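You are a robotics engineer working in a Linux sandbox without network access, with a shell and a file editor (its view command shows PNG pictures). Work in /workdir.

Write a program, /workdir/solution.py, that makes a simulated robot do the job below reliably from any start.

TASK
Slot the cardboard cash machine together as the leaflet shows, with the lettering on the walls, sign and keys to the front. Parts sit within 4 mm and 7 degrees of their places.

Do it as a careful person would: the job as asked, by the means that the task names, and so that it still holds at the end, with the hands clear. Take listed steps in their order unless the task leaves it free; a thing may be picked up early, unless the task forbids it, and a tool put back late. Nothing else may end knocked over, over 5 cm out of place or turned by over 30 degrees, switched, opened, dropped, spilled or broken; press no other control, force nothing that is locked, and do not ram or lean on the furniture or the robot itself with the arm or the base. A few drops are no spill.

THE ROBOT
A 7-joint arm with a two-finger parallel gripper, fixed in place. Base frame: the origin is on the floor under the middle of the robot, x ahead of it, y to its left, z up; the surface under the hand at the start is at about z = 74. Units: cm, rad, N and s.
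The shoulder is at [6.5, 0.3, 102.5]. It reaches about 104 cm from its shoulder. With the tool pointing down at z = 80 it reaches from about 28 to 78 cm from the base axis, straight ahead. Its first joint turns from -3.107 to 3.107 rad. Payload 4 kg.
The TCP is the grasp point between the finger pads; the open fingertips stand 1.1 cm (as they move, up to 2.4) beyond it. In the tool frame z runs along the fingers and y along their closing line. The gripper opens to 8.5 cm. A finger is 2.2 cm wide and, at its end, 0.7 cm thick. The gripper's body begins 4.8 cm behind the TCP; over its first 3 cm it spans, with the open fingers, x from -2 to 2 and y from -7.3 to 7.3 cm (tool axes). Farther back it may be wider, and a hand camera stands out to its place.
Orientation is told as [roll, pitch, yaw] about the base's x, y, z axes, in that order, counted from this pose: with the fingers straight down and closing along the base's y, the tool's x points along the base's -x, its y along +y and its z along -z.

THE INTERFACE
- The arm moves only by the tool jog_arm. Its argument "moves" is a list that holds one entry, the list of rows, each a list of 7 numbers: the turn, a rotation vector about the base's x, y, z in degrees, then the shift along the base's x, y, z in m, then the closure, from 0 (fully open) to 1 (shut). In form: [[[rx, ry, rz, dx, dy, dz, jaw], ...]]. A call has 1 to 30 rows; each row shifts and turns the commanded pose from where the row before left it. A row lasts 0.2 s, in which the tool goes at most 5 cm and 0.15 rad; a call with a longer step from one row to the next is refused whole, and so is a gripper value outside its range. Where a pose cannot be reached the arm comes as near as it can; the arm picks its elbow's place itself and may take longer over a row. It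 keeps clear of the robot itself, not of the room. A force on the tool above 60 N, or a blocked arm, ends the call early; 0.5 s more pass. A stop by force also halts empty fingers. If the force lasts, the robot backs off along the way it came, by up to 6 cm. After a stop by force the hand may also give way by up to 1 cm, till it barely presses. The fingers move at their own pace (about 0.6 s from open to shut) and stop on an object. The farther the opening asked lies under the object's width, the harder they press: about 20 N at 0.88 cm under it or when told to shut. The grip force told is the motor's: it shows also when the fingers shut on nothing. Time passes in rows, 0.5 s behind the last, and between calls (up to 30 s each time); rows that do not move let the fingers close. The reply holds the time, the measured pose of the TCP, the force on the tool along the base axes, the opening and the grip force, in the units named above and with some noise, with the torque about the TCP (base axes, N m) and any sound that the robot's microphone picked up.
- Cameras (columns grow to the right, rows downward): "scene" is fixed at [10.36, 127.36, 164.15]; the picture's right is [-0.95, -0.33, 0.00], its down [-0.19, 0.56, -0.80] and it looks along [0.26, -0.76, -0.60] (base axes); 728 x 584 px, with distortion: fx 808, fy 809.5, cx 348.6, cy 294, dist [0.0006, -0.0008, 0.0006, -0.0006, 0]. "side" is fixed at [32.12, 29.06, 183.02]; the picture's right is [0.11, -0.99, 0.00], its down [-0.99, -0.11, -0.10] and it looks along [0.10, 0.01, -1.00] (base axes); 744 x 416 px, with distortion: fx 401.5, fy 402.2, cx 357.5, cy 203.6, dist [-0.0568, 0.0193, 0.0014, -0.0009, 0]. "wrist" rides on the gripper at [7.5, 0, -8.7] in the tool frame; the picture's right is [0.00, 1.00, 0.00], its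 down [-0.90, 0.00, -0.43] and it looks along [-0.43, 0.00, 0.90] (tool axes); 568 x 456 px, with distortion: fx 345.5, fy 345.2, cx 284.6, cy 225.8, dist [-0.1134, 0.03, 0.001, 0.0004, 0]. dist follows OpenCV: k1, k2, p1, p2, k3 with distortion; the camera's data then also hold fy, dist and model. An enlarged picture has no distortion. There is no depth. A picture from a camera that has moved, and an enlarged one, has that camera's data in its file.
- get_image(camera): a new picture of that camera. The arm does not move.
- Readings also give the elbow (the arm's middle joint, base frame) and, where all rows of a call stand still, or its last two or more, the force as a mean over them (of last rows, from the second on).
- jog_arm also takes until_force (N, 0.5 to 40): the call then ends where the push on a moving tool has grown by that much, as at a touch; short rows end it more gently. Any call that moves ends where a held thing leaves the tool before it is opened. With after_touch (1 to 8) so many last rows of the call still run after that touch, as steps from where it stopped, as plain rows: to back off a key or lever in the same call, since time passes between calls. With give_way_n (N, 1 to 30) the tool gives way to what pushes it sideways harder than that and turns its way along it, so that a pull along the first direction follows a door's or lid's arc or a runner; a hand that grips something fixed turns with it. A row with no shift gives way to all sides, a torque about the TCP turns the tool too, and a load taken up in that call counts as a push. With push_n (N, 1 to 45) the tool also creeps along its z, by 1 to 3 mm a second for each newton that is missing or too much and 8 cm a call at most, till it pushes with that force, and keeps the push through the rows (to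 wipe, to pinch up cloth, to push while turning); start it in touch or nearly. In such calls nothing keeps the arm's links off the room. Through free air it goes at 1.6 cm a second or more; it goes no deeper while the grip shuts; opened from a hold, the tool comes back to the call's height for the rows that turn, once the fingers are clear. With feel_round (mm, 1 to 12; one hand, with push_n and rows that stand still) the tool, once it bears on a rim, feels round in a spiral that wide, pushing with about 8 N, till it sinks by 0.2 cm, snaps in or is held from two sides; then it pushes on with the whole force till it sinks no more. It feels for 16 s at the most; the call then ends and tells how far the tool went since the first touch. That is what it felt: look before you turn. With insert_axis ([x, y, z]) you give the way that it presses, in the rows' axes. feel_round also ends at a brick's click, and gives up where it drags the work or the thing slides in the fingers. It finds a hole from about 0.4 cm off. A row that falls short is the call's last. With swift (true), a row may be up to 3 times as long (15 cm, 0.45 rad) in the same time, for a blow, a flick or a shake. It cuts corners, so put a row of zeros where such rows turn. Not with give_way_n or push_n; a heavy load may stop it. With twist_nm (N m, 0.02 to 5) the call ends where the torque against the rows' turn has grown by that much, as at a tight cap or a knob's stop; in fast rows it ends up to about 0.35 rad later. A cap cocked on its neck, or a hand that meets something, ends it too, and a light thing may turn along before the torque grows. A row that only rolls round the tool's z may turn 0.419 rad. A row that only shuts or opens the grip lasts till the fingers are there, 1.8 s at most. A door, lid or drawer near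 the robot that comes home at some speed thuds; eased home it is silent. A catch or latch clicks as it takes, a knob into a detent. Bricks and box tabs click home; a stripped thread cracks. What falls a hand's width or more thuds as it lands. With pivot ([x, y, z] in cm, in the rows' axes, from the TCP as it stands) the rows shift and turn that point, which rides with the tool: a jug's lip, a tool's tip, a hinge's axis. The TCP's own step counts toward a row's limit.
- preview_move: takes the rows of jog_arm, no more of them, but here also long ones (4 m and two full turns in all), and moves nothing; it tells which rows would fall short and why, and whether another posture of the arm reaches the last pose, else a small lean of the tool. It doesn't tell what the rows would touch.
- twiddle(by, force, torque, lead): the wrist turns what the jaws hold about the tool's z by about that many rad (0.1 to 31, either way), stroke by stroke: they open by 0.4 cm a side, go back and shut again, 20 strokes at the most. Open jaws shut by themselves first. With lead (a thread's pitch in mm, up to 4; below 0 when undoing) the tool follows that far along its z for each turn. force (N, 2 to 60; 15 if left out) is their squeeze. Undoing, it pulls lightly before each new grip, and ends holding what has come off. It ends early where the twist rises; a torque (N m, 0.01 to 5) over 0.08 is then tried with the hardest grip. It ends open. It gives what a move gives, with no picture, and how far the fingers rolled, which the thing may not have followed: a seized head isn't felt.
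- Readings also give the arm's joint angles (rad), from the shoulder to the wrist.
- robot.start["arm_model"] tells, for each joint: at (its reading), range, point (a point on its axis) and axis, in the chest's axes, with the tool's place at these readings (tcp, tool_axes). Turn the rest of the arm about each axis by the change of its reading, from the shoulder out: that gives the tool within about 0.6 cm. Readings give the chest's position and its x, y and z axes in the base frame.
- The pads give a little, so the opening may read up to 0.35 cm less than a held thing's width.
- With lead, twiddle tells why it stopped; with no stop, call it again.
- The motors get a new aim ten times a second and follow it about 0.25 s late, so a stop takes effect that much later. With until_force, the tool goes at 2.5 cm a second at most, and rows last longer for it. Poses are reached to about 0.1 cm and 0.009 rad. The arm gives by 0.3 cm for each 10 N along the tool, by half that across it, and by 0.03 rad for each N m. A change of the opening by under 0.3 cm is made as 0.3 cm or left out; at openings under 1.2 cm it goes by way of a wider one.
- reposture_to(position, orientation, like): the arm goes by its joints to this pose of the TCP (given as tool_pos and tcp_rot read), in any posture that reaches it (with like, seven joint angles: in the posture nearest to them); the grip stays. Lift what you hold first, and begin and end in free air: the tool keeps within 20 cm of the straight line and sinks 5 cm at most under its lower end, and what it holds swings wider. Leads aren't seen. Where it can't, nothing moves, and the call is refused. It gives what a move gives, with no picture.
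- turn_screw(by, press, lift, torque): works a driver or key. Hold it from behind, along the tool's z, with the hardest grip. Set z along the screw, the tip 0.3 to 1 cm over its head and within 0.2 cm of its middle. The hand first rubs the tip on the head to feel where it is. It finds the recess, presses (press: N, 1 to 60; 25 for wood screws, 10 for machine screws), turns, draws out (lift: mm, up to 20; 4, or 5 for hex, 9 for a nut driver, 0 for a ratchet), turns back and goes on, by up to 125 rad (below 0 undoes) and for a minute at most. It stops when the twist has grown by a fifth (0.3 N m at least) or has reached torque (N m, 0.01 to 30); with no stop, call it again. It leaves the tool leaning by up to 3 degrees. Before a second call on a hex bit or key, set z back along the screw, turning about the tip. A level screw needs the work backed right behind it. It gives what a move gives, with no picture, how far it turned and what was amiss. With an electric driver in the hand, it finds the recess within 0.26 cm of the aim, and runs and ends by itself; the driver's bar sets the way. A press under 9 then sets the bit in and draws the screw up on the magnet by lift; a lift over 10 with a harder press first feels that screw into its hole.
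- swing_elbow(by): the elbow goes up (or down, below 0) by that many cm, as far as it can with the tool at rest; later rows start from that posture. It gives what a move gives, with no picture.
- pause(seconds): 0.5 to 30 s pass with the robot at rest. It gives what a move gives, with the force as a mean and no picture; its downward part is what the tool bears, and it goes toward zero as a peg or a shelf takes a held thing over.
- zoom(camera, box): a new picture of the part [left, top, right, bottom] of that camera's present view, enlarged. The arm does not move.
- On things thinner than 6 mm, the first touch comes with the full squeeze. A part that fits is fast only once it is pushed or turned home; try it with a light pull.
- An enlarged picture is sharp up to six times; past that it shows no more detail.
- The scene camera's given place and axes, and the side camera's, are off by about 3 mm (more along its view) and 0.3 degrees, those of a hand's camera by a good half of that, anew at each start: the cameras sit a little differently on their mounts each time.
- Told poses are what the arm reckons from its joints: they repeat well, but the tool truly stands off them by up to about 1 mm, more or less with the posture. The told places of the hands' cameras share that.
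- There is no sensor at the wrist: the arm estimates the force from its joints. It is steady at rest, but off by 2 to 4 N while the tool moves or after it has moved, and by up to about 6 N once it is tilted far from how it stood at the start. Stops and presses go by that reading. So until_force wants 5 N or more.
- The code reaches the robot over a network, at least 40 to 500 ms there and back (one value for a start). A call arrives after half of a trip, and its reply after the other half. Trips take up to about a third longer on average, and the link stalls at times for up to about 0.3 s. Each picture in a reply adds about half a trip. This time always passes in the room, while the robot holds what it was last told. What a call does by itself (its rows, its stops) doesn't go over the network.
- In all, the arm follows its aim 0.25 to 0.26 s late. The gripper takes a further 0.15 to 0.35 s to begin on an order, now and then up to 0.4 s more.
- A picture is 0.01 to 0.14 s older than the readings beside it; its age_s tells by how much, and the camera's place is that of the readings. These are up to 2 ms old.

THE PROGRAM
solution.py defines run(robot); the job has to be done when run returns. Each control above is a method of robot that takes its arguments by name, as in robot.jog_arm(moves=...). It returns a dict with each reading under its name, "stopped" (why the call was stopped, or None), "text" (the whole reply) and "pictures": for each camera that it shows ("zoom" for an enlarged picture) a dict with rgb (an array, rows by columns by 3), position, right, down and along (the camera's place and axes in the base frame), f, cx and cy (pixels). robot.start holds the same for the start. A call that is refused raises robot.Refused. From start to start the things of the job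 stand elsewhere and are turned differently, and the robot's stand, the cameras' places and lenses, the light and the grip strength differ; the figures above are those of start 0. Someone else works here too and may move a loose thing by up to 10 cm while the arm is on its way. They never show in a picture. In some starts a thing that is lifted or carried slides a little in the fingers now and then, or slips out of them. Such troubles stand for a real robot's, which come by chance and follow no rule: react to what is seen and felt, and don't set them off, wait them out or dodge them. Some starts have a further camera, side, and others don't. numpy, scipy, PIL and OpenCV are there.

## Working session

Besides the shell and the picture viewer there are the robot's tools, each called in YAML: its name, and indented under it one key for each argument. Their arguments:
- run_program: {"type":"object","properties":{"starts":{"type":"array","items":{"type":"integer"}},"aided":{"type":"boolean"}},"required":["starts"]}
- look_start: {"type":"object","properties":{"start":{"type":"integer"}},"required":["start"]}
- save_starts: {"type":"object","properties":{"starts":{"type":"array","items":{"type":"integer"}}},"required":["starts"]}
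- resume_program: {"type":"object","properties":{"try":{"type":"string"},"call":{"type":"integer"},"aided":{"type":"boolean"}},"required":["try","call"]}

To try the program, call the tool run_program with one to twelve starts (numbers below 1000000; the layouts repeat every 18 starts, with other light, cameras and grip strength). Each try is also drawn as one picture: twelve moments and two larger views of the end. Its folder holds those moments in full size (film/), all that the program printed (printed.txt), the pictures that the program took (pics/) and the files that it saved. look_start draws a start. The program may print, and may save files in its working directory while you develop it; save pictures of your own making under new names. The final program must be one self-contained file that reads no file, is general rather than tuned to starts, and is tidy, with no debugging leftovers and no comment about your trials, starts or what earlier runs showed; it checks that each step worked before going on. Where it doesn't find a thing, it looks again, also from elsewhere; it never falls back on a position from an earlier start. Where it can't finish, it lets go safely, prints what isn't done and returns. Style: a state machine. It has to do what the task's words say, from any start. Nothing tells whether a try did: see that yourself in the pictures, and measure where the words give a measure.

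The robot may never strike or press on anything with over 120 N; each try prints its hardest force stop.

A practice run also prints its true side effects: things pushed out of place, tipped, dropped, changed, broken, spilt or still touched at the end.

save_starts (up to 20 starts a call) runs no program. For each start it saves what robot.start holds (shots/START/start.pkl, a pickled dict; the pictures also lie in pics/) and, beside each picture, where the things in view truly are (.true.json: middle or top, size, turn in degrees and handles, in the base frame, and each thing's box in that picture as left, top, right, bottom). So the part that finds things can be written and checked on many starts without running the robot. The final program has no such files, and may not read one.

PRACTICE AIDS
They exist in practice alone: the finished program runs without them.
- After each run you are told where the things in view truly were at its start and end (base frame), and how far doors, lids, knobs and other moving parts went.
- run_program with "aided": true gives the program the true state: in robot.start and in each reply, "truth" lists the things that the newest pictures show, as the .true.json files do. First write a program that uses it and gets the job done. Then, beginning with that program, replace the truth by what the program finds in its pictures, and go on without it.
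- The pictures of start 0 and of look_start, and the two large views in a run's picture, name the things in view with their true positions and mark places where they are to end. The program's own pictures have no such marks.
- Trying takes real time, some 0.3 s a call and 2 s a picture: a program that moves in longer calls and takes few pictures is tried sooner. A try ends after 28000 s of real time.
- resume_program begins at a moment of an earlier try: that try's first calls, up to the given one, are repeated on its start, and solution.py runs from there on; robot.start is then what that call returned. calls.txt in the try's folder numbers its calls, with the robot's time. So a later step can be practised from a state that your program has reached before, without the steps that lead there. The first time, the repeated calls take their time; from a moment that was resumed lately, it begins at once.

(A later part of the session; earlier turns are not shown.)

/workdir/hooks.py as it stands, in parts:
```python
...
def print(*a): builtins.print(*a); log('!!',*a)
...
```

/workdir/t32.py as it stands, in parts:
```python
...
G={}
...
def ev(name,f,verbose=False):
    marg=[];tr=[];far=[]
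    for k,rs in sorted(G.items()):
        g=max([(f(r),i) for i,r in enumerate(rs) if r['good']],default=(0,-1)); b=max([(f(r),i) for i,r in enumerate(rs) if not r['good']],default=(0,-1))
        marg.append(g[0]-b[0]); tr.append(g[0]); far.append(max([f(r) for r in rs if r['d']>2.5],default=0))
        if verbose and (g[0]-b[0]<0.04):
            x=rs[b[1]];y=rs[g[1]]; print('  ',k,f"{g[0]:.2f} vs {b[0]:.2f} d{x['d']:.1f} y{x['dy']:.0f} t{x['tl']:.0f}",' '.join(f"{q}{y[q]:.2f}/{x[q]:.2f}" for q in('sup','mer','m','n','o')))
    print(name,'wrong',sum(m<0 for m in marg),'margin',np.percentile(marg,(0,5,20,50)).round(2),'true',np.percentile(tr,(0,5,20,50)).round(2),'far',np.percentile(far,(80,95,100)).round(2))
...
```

```bash
cd /workdir && cat src/d_arm.py src/e_plan.py src/e_qgrasp.py
```

```text
# ----------------------------------------------------------------------------
# The arm
# ----------------------------------------------------------------------------

DOWN = np.diag([-1.0, 1.0, -1.0])
UPPER_ARM, FOREARM, WRIST = 42.08, 31.43, 30.95
FIRM = 15.0


class Setback(Exception):
    """A step did not work as planned."""


@lru_cache(None)
def limb(length):
    return Shape(Prism('z', -5, length + 5, circle(0, 0, 12, 8)))


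class Chain:
    """The arm's kinematics, from the model that the robot tells."""

    def __init__(self, start):
        model = start['arm_model']
        chest = pose(start['chest position'], np.array(start['chest axes']).T)
        self.at, self.range = np.array(model['at']), np.array(model['range'])
        self.points = apply(chest, model['point'])
        self.axes = unit(np.array(model['axis']) @ chest[:3, :3].T)
        self.tool = chest @ pose(model['tcp'], Rotation.from_matrix(np.array(model['tool_axes']).T).as_matrix())
        self.shoulder = np.r_[self.points[0, :2], self.points[1, 2]]

    def stretch(self, tools):
        """For tool poses and a raised elbow: the wrist's distance from the shoulder, its bend and its roll."""
        y, z = tools[..., :3, 1], tools[..., :3, 2]
        out = tools[..., :3, 3] - WRIST * z - self.shoulder
        distance = norm(out, axis=-1, keepdims=True)
        up = unit(Z - unit(out) * unit(out)[..., 2:])
        along = (FOREARM ** 2 - UPPER_ARM ** 2 + distance ** 2) / (2 * distance)
        forearm = unit(along * unit(out) - np.sqrt((FOREARM ** 2 - along ** 2).clip(0)) * up)
        hinge = np.cross(up, out)
        hinge = unit(hinge - (forearm + z) * (hinge * z).sum(-1, keepdims=True)
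                     / (1 + (forearm * z).sum(-1, keepdims=True)))
        roll = np.arctan2((np.cross(hinge, y) * z).sum(-1), -(hinge * y).sum(-1))
        swivel = np.cross(forearm, z)
        roll_alone = np.arctan2((np.cross(swivel, y) * z).sum(-1), -(swivel * y).sum(-1))
        bend = np.arccos((forearm * z).sum(-1).clip(-1, 1))
        return distance[..., 0], bend, np.where(bend > 0.5, roll_alone, roll)

    def within_reach(self, T, nearest, farthest):
        """The pose, shifted level toward the shoulder or away from it as far as the reach demands."""
        out = T[:3, 3] - WRIST * T[:3, 2] - self.shoulder
        level = np.sqrt(max(np.clip(norm(out), nearest, farthest) ** 2 - out[2] ** 2, 0))
        return shifted(T, np.r_[unit(out[:2]) * level - out[:2], 0])

    def forward(self, joints):
        """The tool's pose, and a point on each joint's axis with its direction."""
        T, points, axes = np.eye(4), [], []
        for p, a, R in zip(self.points, self.axes,
                           Rotation.from_rotvec(self.axes * (joints - self.at)[:, None]).as_matrix()):
            points.append(apply(T, p))
            axes.append(T[:3, :3] @ a)
            T = T @ pose(p - R @ p, R)
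        return T @ self.tool, np.array(points), np.array(axes)

    def limbs(self, joints):
        """The arm's links as bodies, from the stand to the wrist."""
        points = self.forward(joints)[1]
        ends = [self.shoulder - 40 * Z, self.shoulder, points[3], points[5]]
        return [(limb(round(norm(b - a))), pose(a, Rotation.align_vectors([b - a], [Z])[0].as_matrix()))
                for a, b in zip(ends, ends[1:])]

    def solve(self, goal, joints):
        """Joint angles near the given ones that reach the goal, or None."""
        for _ in range(80):
            T, points, axes = self.forward(joints)
            error = np.r_[(goal - T)[:3, 3] / 30, Rotation.from_matrix(goal[:3, :3] @ T[:3, :3].T).as_rotvec()]
            if norm(error) < 0.001:
                return joints
            J = np.vstack([np.cross(axes, T[:3, 3] - points).T / 30, axes.T])
            change = J.T @ np.linalg.solve(J @ J.T + 1e-4 * np.eye(6), error)
            joints = np.clip(joints + change * min(1, 0.3 / np.abs(change).max()), *self.range.T)
        return None

    def upright(self, goal):
        """A posture for the goal with the elbow up and the joints clear of their stops."""
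        heading = np.arctan2(*(goal[:2, 3] - self.shoulder[:2])[::-1])
        found = [self.solve(goal, np.array([heading + e / 2, 0.6, e, 1.2, -e / 2, 1.2, last]))
                 for e in (0, 0.5, -0.5) for last in (-2, 0, 2)]
        return min((q for q in found if q is not None), default=None, key=lambda q: abs(q[2]) + 0.2 * abs(q[4])
                   - 4 * min(0.3, np.minimum(q - self.range[:, 0], self.range[:, 1] - q).min()))


class Arm:
    """Moves the tool through poses, and keeps the latest readings."""

    def __init__(self, robot):
        self.robot, self.chain, self.jaw = robot, Chain(robot.start), 0.0
        self.stiffnesses = []
        self.note(robot.start)

    def note(self, reply):
        self.tool = pose(reply['tool_pos'], Rotation.from_euler('xyz', reply['tcp_rot']).as_matrix() @ DOWN)
        self.reading, self.joints = self.tool, np.array(reply['joint angles'])
        self.width, self.squeeze = reply['gripper_width'], reply['grip_force']

    def rows(self, poses, stride, radians):
        rows, last = [], self.tool
        for T in poses:
            shift = (T - last)[:3, 3]
            rotation = Rotation.from_matrix(T[:3, :3] @ last[:3, :3].T).as_rotvec()
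            n = max(1, int(np.ceil(max(norm(shift) / stride, norm(rotation) / radians))))
            rows += [np.r_[np.degrees(rotation) / n, shift / 100 / n, self.jaw].tolist()] * n
            last = T
        return rows

    def reaches(self, way, then=()):
        """Whether the arm can follow the way, and then go through further poses."""
        rows = self.rows([*thinned(np.array(way), 30 - len(then)), *then], 100, 3.2)
        return 'fall short' not in self.robot.preview_move(moves=[rows])['text']

    def move(self, *poses, stride=4.6, **options):
        """Go through the poses. Tells whether nothing stopped the arm."""
        rows = self.rows(poses, stride, 0.145)
        for i in range(0, len(rows), 30):
            reply = self.robot.jog_arm(moves=[rows[i:i + 30]], **options)
            self.note(reply)
            if reply['stopped'] or 'out of reach' in reply['text']:
                return False
        return True

    def set_jaw(self, width):
        """The opening for the moves to come; at 0 the fingers shut on what is between them."""
        self.jaw = float(np.clip(1 - width / 8.55, 0, 1)) if width < OPEN else 0.0

    def grip(self, width):
        self.set_jaw(width)
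        self.move(self.tool)

    def pinch(self, width):
        """Close on a thing with a force that card can bear. Tells whether the fingers hold it.

        The force grows with how far the opening lies under the width; each grip shows how fast.
        """
        under = FIRM / np.median(self.stiffnesses or [60])
        for _ in range(3):
            self.grip(width - 0.045 - under)
            if self.squeeze < 1.5 or not max(0.12, width - 0.4) < self.width < width + 0.25:
                return False
            if self.jaw < 1:
                self.stiffnesses.append(np.clip(self.squeeze / under, 17, 80))
            if self.squeeze > 0.6 * FIRM:
                break
            under = min(under * FIRM / self.squeeze, under + 0.5)
            self.grip(width + 0.4)
        return self.squeeze > 3

    def reposture(self, goal):
        joints = self.chain.upright(goal)
        if joints is None:
            raise Setback('no posture reaches the goal')
        angles = Rotation.from_matrix(goal[:3, :3] @ DOWN).as_euler('xyz')
        self.note(self.robot.reposture_to(position=goal[:3, 3].tolist(), orientation=angles.tolist(),
                                          like=joints.tolist()))


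class Eyes:
    """Takes pictures, and keeps what is known of the cameras' true poses."""

    def __init__(self, robot, arm):
        self.robot, self.arm = robot, arm
        self.lenses = {name: View(robot.start['pictures'][name]) for name in ('wrist', 'scene')}
        self.mounts = {name: np.eye(4) for name in self.lenses}
        self.on_hand, self.discords = inv(arm.tool) @ self.lenses['wrist'].told, []

    def camera(self, name, tool):
        return (tool @ self.on_hand if name == 'wrist' else self.lenses[name].told) @ self.mounts[name]

    def pixels(self, name, points, tool):
        return self.lenses[name].project(points, self.camera(name, tool))

    def discord(self, position):
        """How far the hand camera's told places steadily lie from where the arm's readings put them."""
        tool = self.arm.reading
        self.discords.append(np.c_[tool[:3, :3], np.eye(3), position - (tool @ self.on_hand)[:3, 3]])
        rows = np.vstack(self.discords)
        return rows[-3:, :6] @ np.linalg.lstsq(rows[:, :6], rows[:, 6], rcond=0.02)[0]

    def look(self, name, points=None):
        """A view of a camera: whole, or enlarged round the points."""
        if points is None:
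            picture = self.robot.get_image(camera=name)['pictures'][name]
        else:
            size = self.lenses[name].size
            pixels = self.pixels(name, points, self.arm.tool).clip(0, size)
            low, high = pixels.min(0), pixels.max(0)
            half = size * np.clip(((high - low + 8) / size).max(), 1 / 6, 0.98) / 2
            middle = np.clip((low + high) / 2, half, size - half)
            box = np.rint(np.r_[middle - half, middle + half]).astype(int).tolist()
            picture = self.robot.zoom(camera=name, box=box)['pictures']['zoom']
        if name == 'wrist':
            picture = {**picture, 'position': picture['position'] - self.discord(np.array(picture['position']))}
        view = View(picture, self.mounts[name])
        if name == 'wrist':
            self.arm.tool = view.told @ inv(self.on_hand)
        view.hand = [(hand(round(self.arm.width, 1), name != 'wrist'), self.arm.tool)]
        if name != 'wrist':
            view.hand += self.arm.chain.limbs(self.arm.joints)
        return view


# ----------------------------------------------------------------------------
# Ways through the air
# ----------------------------------------------------------------------------

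NEAREST, FARTHEST = 25.5, 73.0
SURFACE = 74.0
CRUISE = SURFACE + 8.5


def swing_and_twist(T):
    """The tool's lean from straight down, as a rotation vector, and its turn about the vertical."""
    lean = unit(np.cross(-Z, T[:3, 2])) * np.arccos(np.clip(-T[2, 2], -1, 1))
    R = Rotation.from_rotvec(-lean).as_matrix() @ T[:3, :3] @ DOWN
    return lean, np.arctan2(R[1, 0], R[0, 0])


class Pilot:
    """Brings the hand, with what it holds, to a pose: up, across and down."""

    def __init__(self, arm):
        self.arm, self.chain = arm, arm.chain

    def legs(self, start, goal, height, turns):
        (lean0, twist0), (lean1, twist1) = swing_and_twist(start), swing_and_twist(goal)
        twist = (twist1 - twist0 + np.pi) % (2 * np.pi) - np.pi + 2 * np.pi * turns
        a, b = (shifted(T, (0, 0, max(0, height - T[2, 3]))) for T in (start, goal))
        n = int(np.ceil(max(norm((b - a)[:3, 3]) / 4.2, np.hypot(twist, norm(lean1 - lean0)) / 0.135, 1)))
        far = np.clip(self.chain.stretch(np.array([start, goal]))[0] + (0.5, 0), 71.5, FARTHEST + 0.2)
        near = np.clip(self.chain.stretch(np.array([start, goal]))[0], 0, 29)

        def limited(T, share):
            return self.chain.within_reach(T, *(np.interp(share, (0, 1), v) for v in (near, far)))

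        def vertical(A, B, share):
            count = int(np.ceil(abs(B[2, 3] - A[2, 3]) / 4.2))
            return [limited(between(A, B, (i + 1) / count), share) for i in range(count)]

        across = []
        for s in np.arange(1, n + 1) / n:
            lean = Rotation.from_rotvec(lean0 + s * (lean1 - lean0)).as_matrix()
            across.append(limited(pose((a + s * (b - a))[:3, 3],
                                       lean @ turn(Z, np.degrees(twist0 + s * twist)) @ DOWN), s))
        return vertical(start, a, 0), across, vertical(b, goal, 1)

    def plan(self, start, goal, turns, movers, obstacles):
        """The lowest way that is clear. movers: shapes with their poses in the tool's frame."""
        def gaps(T):
            return np.array([obstacles.gap(shape, T @ at, 1.6) for shape, at in movers])

        def hanging(T):
            return T[2, 3] - min(apply(T @ at, shape.corners)[:, 2].min() for shape, at in movers)

        first, last = (np.minimum(gaps(T), 0.4) - 0.12 for T in (start, goal))
        lowest = max(start[2, 3], goal[2, 3])
        if norm((goal - start)[:2, 3]) > 4:
            lowest = max(lowest, CRUISE + max(hanging(start), hanging(goal)))
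        for height in lowest + np.arange(0, 32, 2.0):
            up, across, down = self.legs(start, goal, height, turns)
            legs = (([start, *up][-1:] + across, 1.5), (up, first), (down, last))
            if all((gaps(T) > need).all() for leg, need in legs for T in leg):
                return [*up, *up[-1:], *across, *across[-1:], *down][:-1] + [goal]
        return None

    def ways(self, goal):
        """Whole turns to add to the shortest twist, the likeliest first."""
        start = self.arm.tool
        twist = (swing_and_twist(goal)[1] - swing_and_twist(start)[1] + np.pi) % (2 * np.pi) - np.pi
        wrists = [T[:3, 3] - WRIST * T[:3, 2] - self.chain.shoulder for T in (start, goal)]
        heading = np.diff(np.unwrap([np.arctan2(w[1], w[0]) for w in wrists]))[0]
        roll = self.arm.joints[6] + self.arm.joints[4] * np.cos(self.arm.joints[5]) + twist - heading
        return sorted((0, -1, 1), key=lambda turns: abs(roll + 2 * np.pi * turns) + 0.1 * abs(turns))[:2]

    def fly(self, goal, obstacles, movers, then=()):
        """Go to the goal in a posture from which the poses in `then` can be reached."""
        for turns in self.ways(goal):
            way = self.plan(self.arm.tool, goal, turns, movers, obstacles)
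            if way and self.arm.reaches(way, then):
                return self.arm.move(*way)
        return self.fly_by_joints(goal, obstacles, movers, then)

    def fly_by_joints(self, goal, obstacles, movers, then):
        """Change the posture high above everything, then come down."""
        height = obstacles.high[1:, 2].max() + 10 + max(norm(s.high - s.low) for s, _ in movers[1:] or [(PADS, 0)])
        high = [self.chain.within_reach(shifted(T, (0, 0, max(0, height - T[2, 3]))), 32, 62)
                for T in (self.arm.tool, goal)]
        way = self.plan(self.arm.tool, high[0], 0, movers, obstacles)
        if way is None or not self.arm.move(*way):
            return False
        self.arm.reposture(high[1])
        way = self.plan(self.arm.tool, goal, 0, movers, obstacles)
        if way is None or not self.arm.reaches(way, then):
            raise Setback('no clear way for the arm')
        return self.arm.move(*way)

    def vantage(self, target, distance, heading, camera):
        """A tool pose from which the hand's camera has the target above the fingers in its picture."""
        R = turn(Z, heading) @ DOWN
        T = pose(-R @ (distance * unit((-0.25, 0, 1)) + camera[:3, 3]), R)
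        axis = np.cross(Z, self.chain.shoulder - target)
        leaning = np.array([pose(target, turn(axis, lean)) @ T for lean in sorted(range(-24, 49, 4), key=abs)])
        reach, bend, _ = self.chain.stretch(leaning)
        return leaning[np.argmax((reach > 30) & (reach < 71) & (bend < 1.9))]


# ----------------------------------------------------------------------------
# Choosing how to hold a part
# ----------------------------------------------------------------------------

STEEPEST = 66
HOVER = 1.2


@lru_cache(None)
def holds(part):
    """Tool poses in the part's frame that pinch it, with their widths and how poorly each one holds."""
    tools, widths, costs = [], [], []
    weight = part.shape.skin[0][:, 0].mean(0)
    for prism, at in part.pinches:
        width = prism.hi - prism.lo
        uv = grid(prism.low + 0.04, prism.high, 0.12, 0)[:, :2]
        uv = uv[prism.encloses(uv)]
        middle = (prism.axes @ apply(inv(at), weight))[:2]
        for angle in np.radians(np.arange(0, 360, 7.5)):
            ahead, aside = np.array([np.cos(angle), np.sin(angle)]), np.array([-np.sin(angle), np.cos(angle)])
            s, t = uv @ ahead, uv @ aside
            z = np.r_[ahead, 0] @ prism.axes
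            for offset in (t.min() + t.max()) / 2 + np.arange(-12, 13) * np.clip(np.ptp(t) / 8, 0.4, 0.9):
                strip = np.abs(t - offset) < 1.05
                for depth in (0.6, 0.8, 1.05, 1.4, 1.8, 2.3, 2.8) if strip.any() else ():
                    reach = s[strip].min() + depth
                    patch = uv[strip & (s < reach - 0.1)]
                    if len(patch) < 14 or reach > s[strip].max() + 0.6:
                        continue
                    centre = patch.mean(0)
                    cost = 0.5 / norm(patch.std(0)) + 0.1 * norm(centre - middle) + 0.12 * width \
                        + 0.8 * abs(centre @ aside - offset) + 0.3 * max(0, reach - centre @ ahead - 1.3)
                    tcp = np.r_[ahead * (reach - tip(width)) + aside * offset, 0] @ prism.axes
                    for y in (prism.axes[2], -prism.axes[2]):
                        toward_camera = (prism.axes @ np.cross(y, z))[:2] @ aside
                        end_unseen = width < 1 and ((t[s < reach + 1] - offset) * toward_camera).max() > 7.7
                        tools.append(at @ pose(tcp, np.c_[np.cross(y, z), y, z]))
                        widths.append(width)
                        costs.append(cost + 0.35 * end_unseen)
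    return np.array(tools), np.array(widths), np.array(costs)


class Grasp:
    """tool: the tool's pose in the part's frame. taken, goal: the part's poses when gripped and when let go.

    way: the part's offsets from the goal as it goes in. opening, release: the openings before and after.
    """

    def __init__(self, tool, width, taken, goal, way, opening, release, cost):
        self.tool, self.width, self.taken, self.goal, self.way = tool, width, taken, goal, way
        self.opening, self.release, self.cost = opening, release, cost


def along(way, height):
    """The offset at a height of a way that leads down."""
    return np.r_[[np.interp(height, way[::-1, 2], way[::-1, i]) for i in (0, 1)], height]


def strain(chain, tools):
    """How awkward each tool pose is for the arm: infinite where it cannot be taken."""
    lean = np.degrees(np.arccos((-tools[:, 2, 2]).clip(-1, 1)))
    reach, bend, roll = chain.stretch(tools)
    cost = 0.004 * lean + 0.12 * (reach - 69.5).clip(0) + 0.08 * (30 - reach).clip(0) \
        + 2 * (bend - 1.8).clip(0) + 0.8 * (np.abs(roll) - 2.3).clip(0)
    return np.where((lean < STEEPEST) & (reach > NEAREST) & (reach < FARTHEST) & (bend < 1.98), cost, np.inf)


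def room(obstacles, opening, poses):
    """The least gap, up to 0.5 cm, that the hand leaves at any of the poses."""
    shape, least = hand(round(min(opening, OPEN), 1)), 0.5
    for T in poses:
        least = min(least, obstacles.gap(shape, T, 0.5)) if least > 0.1 else least
    return least


def best_opening(obstacles, tool, width, gaps):
    """The most room that the open hand can have on its way in to a pose, and the opening for it."""
    way = [tool @ pose((0, 0, -back)) for back in (0, 1.5, 3.5)]
    most, opening = max((round(room(obstacles, w, way), 2), -w) for w in np.clip(width + 2 * np.array(gaps), 1.3, OPEN))
    return most, -opening


def choose_grasp(chain, part, here, taken, goals, way, bodies, shunned=()):
    """The best grasp that takes the part from here along a way into one of the goals, or None.

    shunned: the tool's poses on the part in grasps that have failed.
    """
    tools, widths, costs = holds(part)
    for failed in shunned:
        costs = costs + 0.5 * ((tools[:, :3, :3] * failed[:3, :3]).sum((1, 2)) > 2.85)
    tips = np.array([np.c_[np.full_like(widths, x), s * (widths / 2 + y), tip(widths) - z, np.ones_like(widths)]
                     for x, y, z in ((0.75, 0.2, 0), (-0.75, 0.2, 0), (1.1, 0.6, 0.4), (-1.1, 0.6, 0.4))
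                     for s in (-1, 1)])
    tips = np.einsum('nij,knj->nki', tools[:, :3], tips)
    others, at_pick, at_taken, *at_goals = (Obstacles([*bodies, *[(part.shape, T)] * (T is not None)])
                                            for T in (None, here, taken, *goals))

    def priced(T, obstacles, lift, costs):
        costs = costs + (strain(chain, T @ tools) + strain(chain, shifted(T @ tools, lift))) / 2
        usable = np.flatnonzero(np.isfinite(costs))
        if len(usable):
            costs[usable[obstacles.gaps(apply(T, tips[usable]), 0.2).min(1) < 0.12]] = np.inf
        return costs

    @lru_cache(None)
    def picking(i):
        if room(at_taken, widths[i] + 0.3, [taken @ tools[i]]) < 0.12:
            return 0, OPEN
        return best_opening(at_pick, taken @ tools[i], widths[i], (0.3, 0.5, 0.75, 1.1))

    def placing(g, i):
        tool = goals[g] @ tools[i]
        held = room(others, widths[i], [shifted(tool, along(way, z)) for z in np.arange(0, way[0, 2] + 1, 2.0)])
        if held < 0.12:
            return 0, OPEN
        most, opening = best_opening(at_goals[g], tool, widths[i], (0.3, 0.55))
        return min(most, held), opening

    def hidden(g, i):
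        hover = shifted(goals[g], way[0] + HOVER * Z)
        points, eye = apply(hover, thinned(part.shape.edges[:, 0], 30)), apply(hover @ tools[i], EYE)
        return np.any([shape.blocks(T, points, eye) for shape, T in bodies], 0).mean()

    costs = priced(taken, at_taken, 2.5 * Z, costs)
    table = np.array([priced(T, at, way[0] + HOVER * Z, costs + 0.3 * (1 + (T @ tools)[:, 2, 2]))
                      for T, at in zip(goals, at_goals)])
    best = None
    for flat in np.argsort(table, axis=None)[:min(np.isfinite(table).sum(), 1500)]:
        g, i = np.unravel_index(flat, table.shape)
        if best and table[g, i] > best.cost - 0.05:
            break
        first, opening = picking(i)
        last, release = placing(g, i) if first >= 0.12 else (0, OPEN)
        cost = table[g, i] + 1.5 * sum(max(0, min(0.45, (OPEN - widths[i]) / 2) - r) for r in (first, last))
        cost += 2 * hidden(g, i) if last >= 0.12 else np.inf
        if cost < (best.cost if best else np.inf):
            best = Grasp(tools[i], widths[i], taken, goals[g], way, opening, release, cost)
    return best


def tipped(chain, part, here):
    """The pose of a standing panel when it leans a little toward the robot, as its rails allow."""
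    normal = part.shape.prisms[0].axes[2]
    toward = normal * np.sign(normal @ apply(inv(here), chain.shoulder))
    foot = pose((0, 0, part.shape.low[2] + 0.4))
    return here @ foot @ pose(R=turn(np.cross(Z, toward), 2.5)) @ inv(foot)
```

```bash
cd /workdir && cat hooks.py build.py t31.py t32.py dev.py replay.py sub.py
```

```text
import pickle,time,io,base64,zlib,traceback,builtins
np.set_printoptions(precision=2,suppress=True,linewidth=200,floatmode='fixed')
def show(T):
    d=unstep(T); return np.r_[d[:3],np.degrees(d[3:])]
LOG=dict(calls=0,views=[],fits=[],label='',t0=time.time(),states=[],sim=0,brief=[])
_f=open('dev.txt','w',buffering=1)
def log(*a): builtins.print(*a,file=_f)
def print(*a): builtins.print(*a); log('!!',*a)
JOB=[None]
def hook(robot):
    def wrap(name):
        f=getattr(robot,name)
        def g(**k):
            t=time.time(); LOG['calls']+=name!='preview_move' or COUNT_PREVIEW
            try: r=f(**k)
            except robot.Refused as e: log('   REFUSED',name,e); raise
            if 'tool_pos' in r:
                LOG['sim']=r['t']; j=JOB[0]; off=''
                if j is not None and j.held is not None and j.goal is not None:
                    j.arm.note(r); off=f"off {j.bench.kit[:3,:3].T@j.offset()} rot {np.degrees(j.bench.kit[:3,:3].T@Rotation.from_matrix((j.arm.tool@j.held@inv(j.goal))[:3,:3]).as_rotvec())}"
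                log(f"   {LOG['calls']} {name[:3]}",len(k['moves'][0]) if 'moves' in k else '',*[f'{x[:2]}={k[x]}' for x in k if x not in('moves','position','orientation','like')],'t',r['t'],off or r['tool_pos'],'F',r['contact_force'],'w',r['gripper_width'],r['grip_force'],*(('q',np.round(r['joint angles'],1).tolist()) if len(k.get('moves',[[0]*9])[0])>8 and 'until_force' not in k else ()),f'{time.time()-t:.0f}s',(r['stopped'] or '')[:48],*[f'{x}:{r[x]}' for x in r if x not in KEYS0 and not x.startswith('stopped')])
            elif name=='preview_move' and 'fall' in r['text']: log('   preview',len(k['moves'][0]),r['text'][:300])
            return r
        setattr(robot,name,g)
    for n in ('jog_arm','reposture_to','preview_move','zoom','get_image','swing_elbow','pause'): wrap(n)
COUNT_PREVIEW=True
KEYS0={'stopped','text','t','tool_pos','tcp_rot','contact_force','torque','gripper_width','grip_force','joint angles','elbow','chest position','chest axes','pictures',"joints allow a turn about the tool's z of",'mean force','hardest press of base, trunk or arm so far','stops so far'}
_look=Eyes.look
def look(self,name,points=None):
    v=_look(self,name,points); v.call=LOG['calls']
    LOG['views'].append(dict(call=v.call,name=name,T=v.T,tool=self.arm.tool,width=self.arm.width,joints=self.arm.joints,label=LOG['label'])); return v
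Eyes.look=look
SHAPES={id(v):k for k,v in list(globals().items()) if isinstance(v,Shape)}
_fit=Fit.__init__
def fit(self,shape,guess,basis,views,*a,**k):
    _fit(self,shape,guess,basis,views,*a,**k)
    if 'seed' not in k: tell(self,shape,guess,basis,views)
_best=Fit.best
def best(*a):
    f=_best(*a); tell(f,*a[:4]); return f
Fit.best=best
def tell(self,shape,guess,basis,views):
    n=SHAPES.get(id(shape),'group'); calls=[getattr(v,'call',0) for v in views]
    if not LOG.get('quiet'):
        log('     fit',n,calls,show(inv(guess)@self.T),f'{self.support:.2f}/{self.merit:.2f}',self.count,'sd',norm(self.doubt[:3],axis=1))
        LOG['fits'].append(dict(name=n,guess=guess,basis=basis,T=self.T,calls=calls,viewT=[v.T for v in views],label=LOG['label'],support=self.support,matches=[(getattr(m[0],'call',0),m[0].project(apply(self.T,m[1])).astype(np.float32),m[4].astype(np.float32)) for m in self.matches]))
Fit.__init__=fit
def quiet(name,tell=None):
    f=globals()[name]
    def g(*a,**k):
        LOG['quiet']=True; t=time.time()
        try: r=f(*a,**k)
        finally: LOG['quiet']=False
        if tell: log('    ',name,tell(r,*a),f'{time.time()-t:.0f}s')
        return r
    globals()[name]=g
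quiet('find_kit'); quiet('search',lambda r,p,t,kit,b:(p.name,None if r is None else show(inv(kit)@r)))
quiet('choose_grasp',lambda g,*a:g and f"c{g.cost:.2f} w{g.width} o{g.opening:.1f} r{g.release:.1f} tcp{g.tool[:3,3]} z{g.tool[:3,2]} cam{g.tool[:3,0]}")
_like=likeness
def likeness(shape,fit,tints):
    r=_like(shape,fit,tints)
    if not LOG.get('quiet'): log(f'     like {r:.2f}')
    return r
class P(pickle.Pickler):
    def persistent_id(self,o):
        if isinstance(o,Part): return ('part',o.name)
        if o is JOB[0].robot: return ('robot',0)
        if isinstance(o,np.ndarray):
            if o.size>20000: return ('none',0)
            for p in PARTS:
                if o is p.rack: return ('rack',p.name)
        if isinstance(o,type) and globals().get(o.__name__) is o and o.__name__ in('Job','Arm','Eyes','Pilot','Bench','Chain','View','Grasp','Hunt'): return ('class',o.__name__)
def snapshot(j):
    b=io.BytesIO(); P(b,protocol=2).dump(j); return zlib.compress(b.getvalue())
def restore(data,robot):
    PART={p.name:p for p in PARTS}
    class U(pickle.Unpickler):
        def persistent_load(self,i): return {'part':lambda:PART[i[1]],'robot':lambda:robot,'none':lambda:None,'rack':lambda:PART[i[1]].rack,'class':lambda:globals()[i[1]]}[i[0]]()
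    return U(io.BytesIO(zlib.decompress(data))).load()
class Halt(BaseException): pass
def trace(name):
    f=getattr(Job,name)
    def g(self):
        JOB[0]=self; LOG['label']=f'{self.part.name if self.part else ""}:{name}'
        if name=='choose' and len(self.bench.fitted)>=LOG.get('upto',99): raise Halt
        if time.time()-LOG['t0']>LOG.get('limit',1e9): raise Halt
        log(f"== {LOG['label']} call {LOG['calls']} real {time.time()-LOG['t0']:.0f}")
        try: LOG['states'].append((LOG['calls'],LOG['label'],snapshot(self)))
        except Exception as e: log('snapshot failed',e)
        if name=='choose': dump()
        if name=='finish' and self.part not in self.bench.fitted and not self.holding():
            log('!! SKIP'); self.bench.fitted.append(self.part); self.bench.at.setdefault(self.part,pose((0,0,-30))); self.held=None; LOG['skips']=LOG.get('skips',0)+1
            if LOG['skips']<3: return self.choose
        r=f(self)
        if name=='verify': log('     seated',self.part.name,show(inv(self.part.place)@self.bench.at[self.part]))
        return r
    setattr(Job,name,g)
for n in [n for n in 'survey choose scan plan approach grip carry align align_again insert release verify recover finish set_down put_back inspect'.split() if hasattr(Job,n)]: trace(n)
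def dump(**k): pickle.dump({**LOG,**k},open('log.pkl','wb'))
def run(robot):
    hook(robot); LOG.update(OPTIONS)
    if 'state' in OPTIONS:
        j=restore(base64.b64decode(OPTIONS['state']),robot); state=getattr(j,OPTIONS['at']); LOG['calls']=OPTIONS['call']; LOG['state']=None
    else: j=Job(robot); state=j.survey
    JOB[0]=j
    try: j.run(state)
    except Halt: pass
    except Exception: print(traceback.format_exc()[-900:])
    finally: dump(kit=j.bench.kit,mounts=j.eyes.mounts)
    builtins.print('fitted',len(j.bench.fitted),'sim',LOG['sim'],'real',round(time.time()-LOG['t0']))
PATIENCE=OPTIONS.get('patience',3)
import glob,sys,pickle,base64
# build.py            -> final;  build.py dev [upto=N] [limit=S] [from=RUN:label[:nth]]
src=''.join(open(f).read() for f in sorted(glob.glob('/workdir/src/[a-y]_*.py')))
if sys.argv[1:2]==['dev']:
    o={}
    for a in sys.argv[2:]:
        k,v=a.split('=')
        if k=='from':
            run,label,*n=v.split('/'); L=pickle.load(open(glob.glob(f'/workdir/runs/{run}')[0]+'/log.pkl','rb'))
            call,label,data=[s for s in L['states'] if s[1]==label][int(n[0]) if n else 0]
            o.update(state=base64.b64encode(data).decode(),at=label.split(':')[1],call=call); print('resume',run,'call',call)
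        elif k=='tail': o['tail']=v
        else: o[k]=int(v)
    src+='\n\nOPTIONS='+repr(o)+'\n'+open('/workdir/hooks.py').read()+(open(o['tail']).read() if 'tail' in o else '')
else: src+=open('/workdir/src/z_run.py').read()
open('/workdir/solution.py','w').write(src)
compile(src,'solution.py','exec'); print(len(src.splitlines()),'lines')
from replay import *
from multiprocessing import Pool
def feats(shape,fit,clues):
    T=fit.T[None]
    m=sorted(c.match(shape,T,c.tint)[0] for c in clues); n=sorted(c.match(shape,T,c.new_tint)[0] for c in clues); o=sorted(c.outline(shape,T,1)[0] for c in clues)
    return dict(sup=fit.support,mer=fit.merit,cnt=fit.count,m=np.mean(m[-2:]),n=np.mean(n[-2:]),o=np.mean(o[-2:]),ms=np.sum(np.clip(m,0,9)),os=np.sum(o),T=fit.T)
REC=[]
_l=likeness
def likeness(shape,fit,clues):
    REC.append(feats(shape,fit,clues)); return _l(shape,fit,clues)
import dev; dev.likeness=likeness
def one(run):
    j=next(moments(run,'scan')); s=int(run.split('start')[1]); t=truth(s); b=j.bench; K=b.kit
    clues=[Clues(v,K,b.bodies()) for v in j.views[:7]]; out=[]
    for n,tn in NAMES.items():
        tt=t.get(tn); m=360 if n in('motor','key block') else 180
        if not tt: continue
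        REC.clear(); list(search(PART[n].shape,clues,[]))
        for f in REC:
            T=f['T']; R=T[:3,:3]; d=norm(T[:3,3]-tt['centre'])
            dy=(np.degrees(np.arctan2(R[1,0],R[0,0]))-(0 if n=='motor' else 90)-tt['yaw']+m/2)%m-m/2
            dy*=n!='receipt roll' and tt['tilt']<40
            tl=np.degrees(np.arccos(R[2,2]))-tt['tilt']
            if n in('money','motor','receipt roll') and tl>90: tl=180-tl
            f.update(run=run,part=n,d=d,dy=dy,tl=tl,good=d<.7 and abs(dy)<12 and abs(tl)<14); out.append(f)
    return out
if __name__=='__main__':
    R=sum(Pool(2).map(one,[os.path.basename(d) for d in sorted(glob.glob('runs/01[67]*'))],1),[])
    pickle.dump(R,open('v/cands.pkl','wb'))
import pickle,numpy as np,itertools
R=pickle.load(open('v/cands.pkl','rb'))
G={}
for r in R: G.setdefault((r['part'],r['run']),[]).append(r)
def ev(name,f,verbose=False):
    marg=[];tr=[];far=[]
    for k,rs in sorted(G.items()):
        g=max([(f(r),i) for i,r in enumerate(rs) if r['good']],default=(0,-1)); b=max([(f(r),i) for i,r in enumerate(rs) if not r['good']],default=(0,-1))
        marg.append(g[0]-b[0]); tr.append(g[0]); far.append(max([f(r) for r in rs if r['d']>2.5],default=0))
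        if verbose and (g[0]-b[0]<0.04):
            x=rs[b[1]];y=rs[g[1]]; print('  ',k,f"{g[0]:.2f} vs {b[0]:.2f} d{x['d']:.1f} y{x['dy']:.0f} t{x['tl']:.0f}",' '.join(f"{q}{y[q]:.2f}/{x[q]:.2f}" for q in('sup','mer','m','n','o')))
    print(name,'wrong',sum(m<0 for m in marg),'margin',np.percentile(marg,(0,5,20,50)).round(2),'true',np.percentile(tr,(0,5,20,50)).round(2),'far',np.percentile(far,(80,95,100)).round(2))
if __name__=='__main__':
    for q in('sup','mer','m','n','o'): ev(q,lambda r:r[q])
    ev('old',lambda r:r['sup']*np.interp(r['m'],(-.3,.15,1.5),(0,.9,1.2)))
    ev('mix',lambda r:r['mer']+.25*r['m']+.3*r['o'],True)
import pickle,glob,os,time,json
for f in sorted(glob.glob('/workdir/src/[a-y]_*.py')): exec(compile(open(f).read(),f,'exec'))
np.set_printoptions(precision=3,suppress=True,linewidth=200)
from montage import montage
def load(n):
    r,n=n.split('/'); return pickle.load(open(glob.glob(f'/workdir/runs/{r}*/{n}.pkl')[0],'rb'))
def show(T): 
    d=unstep(T); return np.r_[d[:3],np.degrees(d[3:])]
def draw(v,fits=(),shapes=()):
    im=np.ascontiguousarray(v.rgb[...,::-1]).clip(0,255).astype(np.uint8)
    for f in fits:
        for vv,p,px,n,w in f.matches:
            if vv is v:
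                for q,ww in zip(v.project(apply(f.T,p)),w): cv2.circle(im,tuple(np.rint(q*16).astype(int)),14,(0,255,0) if ww>.15 else (0,0,255),-1,cv2.LINE_AA,4)
    for s,T in shapes:
        P=apply(T,s.edges[:,0]); P=P[v.sees(P,[(s,T)])]
        for q in v.project(P): cv2.circle(im,tuple(np.rint(q*16).astype(int)),12,(255,255,0),-1,cv2.LINE_AA,4)
    return im
def ortho(views,o,u,v,ur,vr,s=40):
    import ortho as O
    return O.ortho([dict(rgb=w.rgb.clip(0,255).astype(np.uint8),w=w) for w in views],o,u,v,ur,vr,s,proj=lambda p,P:p['w'].project(P))
def picture(path):
    d=json.load(open(path[:-4]+'.json')); d['rgb']=cv2.imread(path)[...,::-1]; return d
def runviews(d):
    L=pickle.load(open(d+'/log.pkl','rb')); out=[]
    files=sorted(f for f in glob.glob(d+'/pics/*.png') if not os.path.basename(f).startswith('000'))
    for f,m in zip(files,L['views']):
        v=View(picture(f)); v.T=m['T']; v.name=m['name']; v.call=m['call']; v.file=f; v.tool=m['tool']; v.label=m['label']
        v.hand=[(hand(round(m['width'],1),m['name']!='wrist'),m['tool'])]; out.append(v)
    return L,out
NAMES={'battery':'red battery','motor':'yellow motor','receipt roll':'white receipt roll','card sleeve':'card sleeve','money':'play money bundle','key block':'key block'}
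def truth(s):
    t={}
    for f in glob.glob(f'/workdir/shots/{s%18}/pics/*.true.json'):
        for x in json.load(open(f))['things']: t[x['name']]=x
    return t
PART={p.name:p for p in PARTS}
from dev import *
import io,zlib,sys
def restore(data):
    class U(pickle.Unpickler):
        def persistent_load(self,i): return {'part':lambda:PART[i[1]],'robot':lambda:None,'none':lambda:None,'rack':lambda:PART[i[1]].rack,'class':lambda:globals()[i[1]]}[i[0]]()
    return U(io.BytesIO(zlib.decompress(data))).load()
def moments(run,state,parts=None,first=False):
    """job at the beginning of each such state, with eyes that give the recorded views"""
    d='runs/'+run; L=pickle.load(open(d+'/log.pkl','rb'))
    files=sorted(f for f in glob.glob(d+'/pics/*.png') if not os.path.basename(f).startswith('000'))
    S=L['states']; done=set()
    for k,(call,label,data) in enumerate(S):
        name,st=label.split(':')
        if st!=state or (parts and not any(p in name for p in parts)) or (first and label in done): continue
        done.add(label)
        end=S[k+1][0] if k+1<len(S) else 1e9
        ms=[(f,m) for f,m in zip(files,L['views']) if call<m['call']<=end]
        if not ms: continue
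        j=restore(data); j.views=[]; j.call=call; j.run_name=run
        for f,m in ms:
            v=View(picture(f)); v.T=m['T'].copy(); v.name=m['name']; v.call=m['call']; v.file=f
            v.hand=[(hand(round(m['width'],1),m['name']!='wrist'),m['tool'])]+(j.arm.chain.limbs(m['joints']) if m['name']!='wrist' else [])
            j.views.append(v)
        m=ms[0][1]; j.arm.tool,j.arm.width,j.arm.joints=m['tool'],m['width'],m['joints']
        j.eyes.look=lambda name,points=None,j=j: next(v for v in j.views if v.name==name)
        j.old=[f for f in L['fits'] if f['calls'] and call<f['calls'][0]<=end]
        yield j
def fmt(a): return '['+' '.join(f'{x:5.2f}' for x in a)+']'
def sub(p,*pairs):
    s=open(p).read()
    for a,b in pairs:
        assert s.count(a)==1,(p,a,s.count(a)); s=s.replace(a,b)
    open(p,'w').write(s)
def cut(p,a,b,new):
    s=open(p).read(); i=s.index(a); j=s.index(b,i+1) if b else len(s)
    open(p,'w').write(s[:i]+new+s[j:])
```

```bash
cd /workdir && for i in $(seq 1 56); do if pgrep -f t31.py >/dev/null; then sleep 10; else break; fi; done; cat v/t31.txt | tail -40; ls -la v/cands.pkl
```

```text
real	7m0.546s
user	13m3.203s
sys	0m15.508s
sup wrong 17 margin [-0.01 -0.01 -0.    0.02] true [0.92 0.93 0.96 0.98] far [0.8  0.89 0.92]
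mer wrong 23 margin [-0.16 -0.1  -0.    0.02] true [0.47 0.55 0.62 0.67] far [0.48 0.57 0.62]
m wrong 28 margin [-0.5  -0.39 -0.06  0.08] true [0.28 0.37 0.53 0.89] far [0.67 0.85 1.04]
n wrong 26 margin [-0.5  -0.39 -0.04  0.1 ] true [0.27 0.37 0.5  0.87] far [0.67 0.85 0.95]
o wrong 14 margin [-0.05 -0.02  0.    0.03] true [0.44 0.48 0.52 0.59] far [0.42 0.48 0.54]
old wrong 4 margin [-0.02 -0.    0.03  0.09] true [0.89 0.92 0.96 1.04] far [0.79 0.88 0.94]
   ('card sleeve', '017_start31') 1.11 vs 1.08 d0.1 y0 t180 sup0.99/0.99 mer0.69/0.69 m0.98/0.82 n0.87/0.72 o0.58/0.61
   ('key block', '016_start1') 0.95 vs 0.98 d0.2 y179 t174 sup0.96/0.93 mer0.52/0.58 m1.16/1.00 n1.16/1.00 o0.49/0.48
   ('key block', '016_start14') 1.01 vs 1.09 d0.3 y180 t180 sup0.98/0.98 mer0.60/0.74 m0.93/0.73 n0.93/0.73 o0.59/0.57
   ('key block', '016_start20') 1.12 vs 1.13 d0.3 y180 t179 sup0.99/0.96 mer0.61/0.70 m1.28/1.05 n1.28/1.05 o0.63/0.56
   ('key block', '016_start22') 1.00 vs 1.03 d0.3 y180 t178 sup0.96/0.95 mer0.55/0.62 m1.17/1.01 n1.17/1.01 o0.53/0.51
   ('key block', '017_start23') 0.87 vs 0.91 d0.2 y-179 t158 sup0.92/0.92 mer0.46/0.55 m1.11/0.93 n0.81/0.69 o0.44/0.43
   ('key block', '017_start24') 0.94 vs 0.93 d0.3 y178 t145 sup0.98/0.94 mer0.55/0.61 m1.02/0.85 n0.75/0.70 o0.45/0.37
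   ('key block', '017_start25') 1.02 vs 1.03 d0.3 y180 t179 sup0.96/0.93 mer0.55/0.62 m1.26/1.04 n1.26/1.04 o0.53/0.50
   ('key block', '017_start27') 1.06 vs 1.10 d0.3 y180 t179 sup0.94/0.95 mer0.56/0.67 m1.29/1.06 n1.29/1.06 o0.58/0.57
   ('key block', '017_start28') 1.04 vs 1.03 d0.4 y-180 t179 sup0.99/0.95 mer0.56/0.62 m1.29/1.06 n1.23/1.02 o0.51/0.47
   ('key block', '017_start29') 1.09 vs 1.15 d0.3 y-180 t179 sup0.99/0.96 mer0.60/0.72 m1.22/1.04 n1.22/1.04 o0.59/0.56
   ('key block', '017_start31') 1.05 vs 1.03 d0.3 y-180 t179 sup0.96/0.94 mer0.57/0.61 m1.27/1.04 n1.27/1.04 o0.55/0.51
   ('key block', '017_start34') 1.03 vs 1.12 d0.3 y180 t179 sup0.96/0.94 mer0.53/0.69 m1.30/1.06 n1.30/1.06 o0.58/0.55
   ('motor', '016_start22') 1.11 vs 1.11 d0.0 y1 t54 sup0.99/1.00 mer0.73/0.73 m0.87/0.88 n0.87/0.88 o0.56/0.54
   ('motor', '017_start25') 1.10 vs 1.06 d0.1 y0 t87 sup0.95/0.95 mer0.68/0.66 m0.92/0.92 n0.92/0.92 o0.61/0.57
   ('motor', '017_start27') 1.05 vs 1.02 d0.3 y2 t78 sup0.95/0.96 mer0.68/0.64 m0.86/0.86 n0.86/0.86 o0.52/0.53
   ('motor', '017_start28') 1.05 vs 1.06 d0.1 y-1 t43 sup0.98/0.98 mer0.67/0.67 m0.90/0.91 n0.90/0.91 o0.51/0.54
   ('motor', '017_start29') 1.00 vs 1.00 d0.1 y-0 t35 sup0.97/0.96 mer0.66/0.66 m0.70/0.81 n0.70/0.81 o0.52/0.47
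   ('motor', '017_start31') 1.03 vs 1.01 d0.3 y-0 t85 sup0.92/0.91 mer0.67/0.66 m0.79/0.79 n0.79/0.79 o0.54/0.49
   ('motor', '017_start34') 0.98 vs 0.96 d0.1 y-0 t86 sup0.96/0.96 mer0.63/0.61 m0.83/0.84 n0.83/0.84 o0.49/0.47
mix wrong 11 margin [-0.09 -0.04  0.02  0.1 ] true [0.84 0.9  0.95 1.05] far [0.72 0.78 0.85]
-rw-r--r-- 1 agent agent 545067 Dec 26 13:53 v/cands.pkl
```

```bash
cd /workdir && cat > t33.py <<'E'
from t32 import *
old=lambda r:r['sup']*np.interp(r['m'],(-.3,.15,1.5),(0,.9,1.2))
ev('old',old,True)
for k,rs in sorted(G.items()):
    x=max([r for r in rs if r['d']>2.5],key=old,default=None)
    if x and old(x)>.82: print(k,f"{old(x):.2f} d{x['d']:.1f} t{x['tl']:.0f}",' '.join(f"{q}{x[q]:.2f}" for q in('sup','mer','m','n','o','cnt')),x['T'][:3,3].round(1))
ev('a',lambda r:r['sup']*np.interp(r['m'],(-.3,.15,1.5),(0,.9,1.2))*.75+.45*r['o'],True)
ev('b',lambda r:r['sup']*np.interp(r['m'],(-.3,.15,1.5),(0,.6,1.0))+.4*r['o'])
ev('c',lambda r:.6*r['sup']+.25*r['m']+.4*r['o'])
ev('d',lambda r:.6*r['sup']+.2*r['m']+.5*r['o'])
E
python t33.py
```

```text
   ('battery', '017_start23') 0.91 vs 0.89 d15.2 y-77 t94 sup0.97/0.85 mer0.59/0.36 m0.33/0.81 n0.33/0.81 o0.54/0.26
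   ('battery', '017_start29') 0.93 vs 0.89 d24.6 y-12 t85 sup0.98/0.87 mer0.61/0.43 m0.38/0.69 n0.38/0.69 o0.61/0.21
   ('card sleeve', '017_start29') 0.89 vs 0.87 d38.1 y3 t77 sup0.96/0.89 mer0.67/0.48 m0.27/0.46 n0.27/0.46 o0.57/0.40
   ('card sleeve', '017_start31') 1.07 vs 1.04 d0.1 y0 t180 sup0.99/0.99 mer0.69/0.68 m0.98/0.85 n0.87/0.71 o0.58/0.59
   ('key block', '016_start22') 1.09 vs 1.05 d0.3 y180 t176 sup0.96/0.97 mer0.55/0.62 m1.17/1.01 n1.17/1.01 o0.53/0.50
   ('key block', '017_start23') 1.03 vs 0.99 d0.2 y-180 t158 sup0.92/0.92 mer0.47/0.55 m1.11/0.93 n0.82/0.69 o0.42/0.43
   ('motor', '016_start1') 0.96 vs 0.95 d0.2 y1 t74 sup0.93/0.92 mer0.67/0.60 m0.74/0.76 n0.74/0.76 o0.57/0.55
   ('motor', '016_start14') 1.00 vs 1.00 d0.2 y-1 t85 sup0.95/0.95 mer0.69/0.66 m0.87/0.86 n0.87/0.86 o0.55/0.52
   ('motor', '016_start20') 1.05 vs 1.05 d0.2 y-0 t86 sup0.98/0.97 mer0.68/0.61 m0.96/0.97 n0.96/0.97 o0.58/0.54
   ('motor', '016_start22') 1.06 vs 1.06 d0.0 y1 t54 sup1.00/1.00 mer0.72/0.73 m0.87/0.88 n0.87/0.88 o0.55/0.54
   ('motor', '017_start23') 1.06 vs 1.05 d0.0 y1 t88 sup0.99/0.99 mer0.69/0.62 m0.89/0.88 n0.89/0.88 o0.52/0.49
   ('motor', '017_start24') 1.06 vs 1.05 d0.2 y1 t84 sup0.99/0.98 mer0.75/0.66 m0.91/0.89 n0.91/0.89 o0.58/0.55
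   ('motor', '017_start25') 1.02 vs 1.02 d0.1 y0 t87 sup0.95/0.95 mer0.68/0.66 m0.90/0.92 n0.90/0.92 o0.61/0.57
   ('motor', '017_start27') 1.01 vs 1.02 d0.3 y2 t77 sup0.95/0.96 mer0.68/0.64 m0.86/0.86 n0.86/0.86 o0.52/0.53
   ('motor', '017_start28') 1.05 vs 1.05 d0.1 y-1 t43 sup0.98/0.98 mer0.67/0.67 m0.90/0.91 n0.90/0.91 o0.51/0.54
   ('motor', '017_start29') 0.99 vs 1.00 d0.1 y-0 t35 sup0.97/0.96 mer0.66/0.66 m0.70/0.81 n0.70/0.81 o0.52/0.47
   ('motor', '017_start31') 0.96 vs 0.95 d0.3 y-0 t85 sup0.92/0.92 mer0.67/0.67 m0.78/0.77 n0.78/0.77 o0.53/0.48
   ('motor', '017_start34') 1.02 vs 1.01 d0.1 y-0 t86 sup0.97/0.96 mer0.63/0.61 m0.83/0.84 n0.83/0.84 o0.49/0.47
old wrong 4 margin [-0.02 -0.    0.03  0.09] true [0.89 0.92 0.96 1.04] far [0.79 0.88 0.94]
('battery', '016_start14') 0.88 d20.2 t91 sup0.85 mer0.47 m0.74 n0.74 o0.28 cnt325.00 [ 12.2 -55.8  76.2]
('battery', '017_start23') 0.89 d15.2 t94 sup0.85 mer0.36 m0.81 n0.81 o0.26 cnt245.00 [40.5 -5.3 76.2]
('battery', '017_start25') 0.94 d10.8 t85 sup0.89 mer0.43 m0.80 n0.80 o0.26 cnt266.00 [ 44.1 -15.7  77. ]
('battery', '017_start28') 0.84 d4.5 t85 sup0.87 mer0.42 m0.46 n0.46 o0.20 cnt247.00 [49.2 -5.4 76.9]
('battery', '017_start29') 0.89 d24.6 t85 sup0.87 mer0.43 m0.69 n0.69 o0.21 cnt253.00 [44.2 -0.5 76.9]
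('card sleeve', '016_start20') 0.85 d19.6 t94 sup0.87 mer0.47 m0.49 n0.49 o0.45 cnt602.00 [39.7 19.6 77.8]
('card sleeve', '017_start29') 0.87 d38.1 t77 sup0.89 mer0.48 m0.46 n0.46 o0.40 cnt616.00 [43.9 29.9 75.7]
('key block', '017_start31') 0.92 d17.8 t89 sup0.85 mer0.47 m0.95 n0.84 o0.39 cnt583.00 [49.9 -2.6 77.2]
('motor', '016_start22') 0.83 d2.5 t3 sup0.78 mer0.51 m0.89 n0.89 o0.41 cnt360.00 [32.8 38.2 75.7]
   ('card sleeve', '017_start31') 1.08 vs 1.05 d0.1 y0 t180 sup0.99/0.99 mer0.69/0.69 m0.96/0.81 n0.86/0.72 o0.61/0.61
   ('key block', '016_start1') 1.03 vs 1.00 d0.4 y179 t170 sup0.95/0.95 mer0.51/0.57 m1.16/1.00 n1.16/1.00 o0.51/0.49
   ('key block', '016_start22') 1.05 vs 1.01 d0.3 y180 t176 sup0.96/0.97 mer0.55/0.62 m1.17/1.01 n1.17/1.01 o0.53/0.50
   ('key block', '017_start23') 0.96 vs 0.94 d0.2 y-180 t158 sup0.92/0.92 mer0.46/0.55 m1.11/0.93 n0.81/0.69 o0.44/0.43
   ('motor', '016_start1') 0.99 vs 0.96 d0.2 y1 t74 sup0.92/0.92 mer0.67/0.60 m0.78/0.76 n0.78/0.76 o0.61/0.55
   ('motor', '016_start14') 1.00 vs 0.99 d0.2 y-1 t85 sup0.95/0.95 mer0.69/0.66 m0.87/0.82 n0.87/0.82 o0.55/0.55
   ('motor', '016_start20') 1.05 vs 1.03 d0.2 y-0 t86 sup0.98/0.97 mer0.68/0.61 m0.96/0.97 n0.96/0.97 o0.58/0.54
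   ('motor', '016_start22') 1.04 vs 1.04 d0.0 y1 t54 sup0.99/1.00 mer0.73/0.73 m0.87/0.88 n0.87/0.88 o0.56/0.54
   ('motor', '017_start23') 1.03 vs 1.01 d0.0 y1 t88 sup0.99/0.99 mer0.69/0.62 m0.89/0.88 n0.89/0.88 o0.52/0.49
   ('motor', '017_start24') 1.06 vs 1.03 d0.2 y1 t84 sup0.99/0.98 mer0.75/0.66 m0.91/0.89 n0.91/0.89 o0.58/0.56
   ('motor', '017_start25') 1.04 vs 1.02 d0.1 y0 t87 sup0.95/0.95 mer0.68/0.66 m0.90/0.92 n0.90/0.92 o0.61/0.57
   ('motor', '017_start27') 0.99 vs 1.00 d0.3 y2 t78 sup0.95/0.96 mer0.68/0.64 m0.77/0.86 n0.77/0.86 o0.56/0.53
   ('motor', '017_start28') 1.02 vs 1.03 d0.1 y-1 t43 sup0.98/0.98 mer0.67/0.67 m0.90/0.91 n0.90/0.91 o0.51/0.54
   ('motor', '017_start29') 0.98 vs 0.97 d0.1 y-0 t35 sup0.97/0.96 mer0.66/0.66 m0.70/0.81 n0.70/0.81 o0.52/0.47
   ('motor', '017_start31') 0.96 vs 0.93 d0.3 y-0 t85 sup0.92/0.91 mer0.67/0.66 m0.79/0.79 n0.79/0.79 o0.54/0.49
   ('motor', '017_start34') 0.98 vs 0.97 d0.1 y-0 t86 sup0.97/0.96 mer0.63/0.61 m0.83/0.84 n0.83/0.84 o0.49/0.47
a wrong 2 margin [-0.01  0.01  0.04  0.11] true [0.9  0.93 0.97 1.03] far [0.76 0.81 0.86]
b wrong 3 margin [-0.01  0.01  0.05  0.13] true [0.83 0.85 0.92 1.02] far [0.7  0.8  0.87]
c wrong 3 margin [-0.01  0.01  0.04  0.1 ] true [0.86 0.88 0.95 1.03] far [0.76 0.84 0.9 ]
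d wrong 2 margin [-0.01  0.01  0.04  0.08] true [0.89 0.92 0.97 1.05] far [0.77 0.84 0.89]
```

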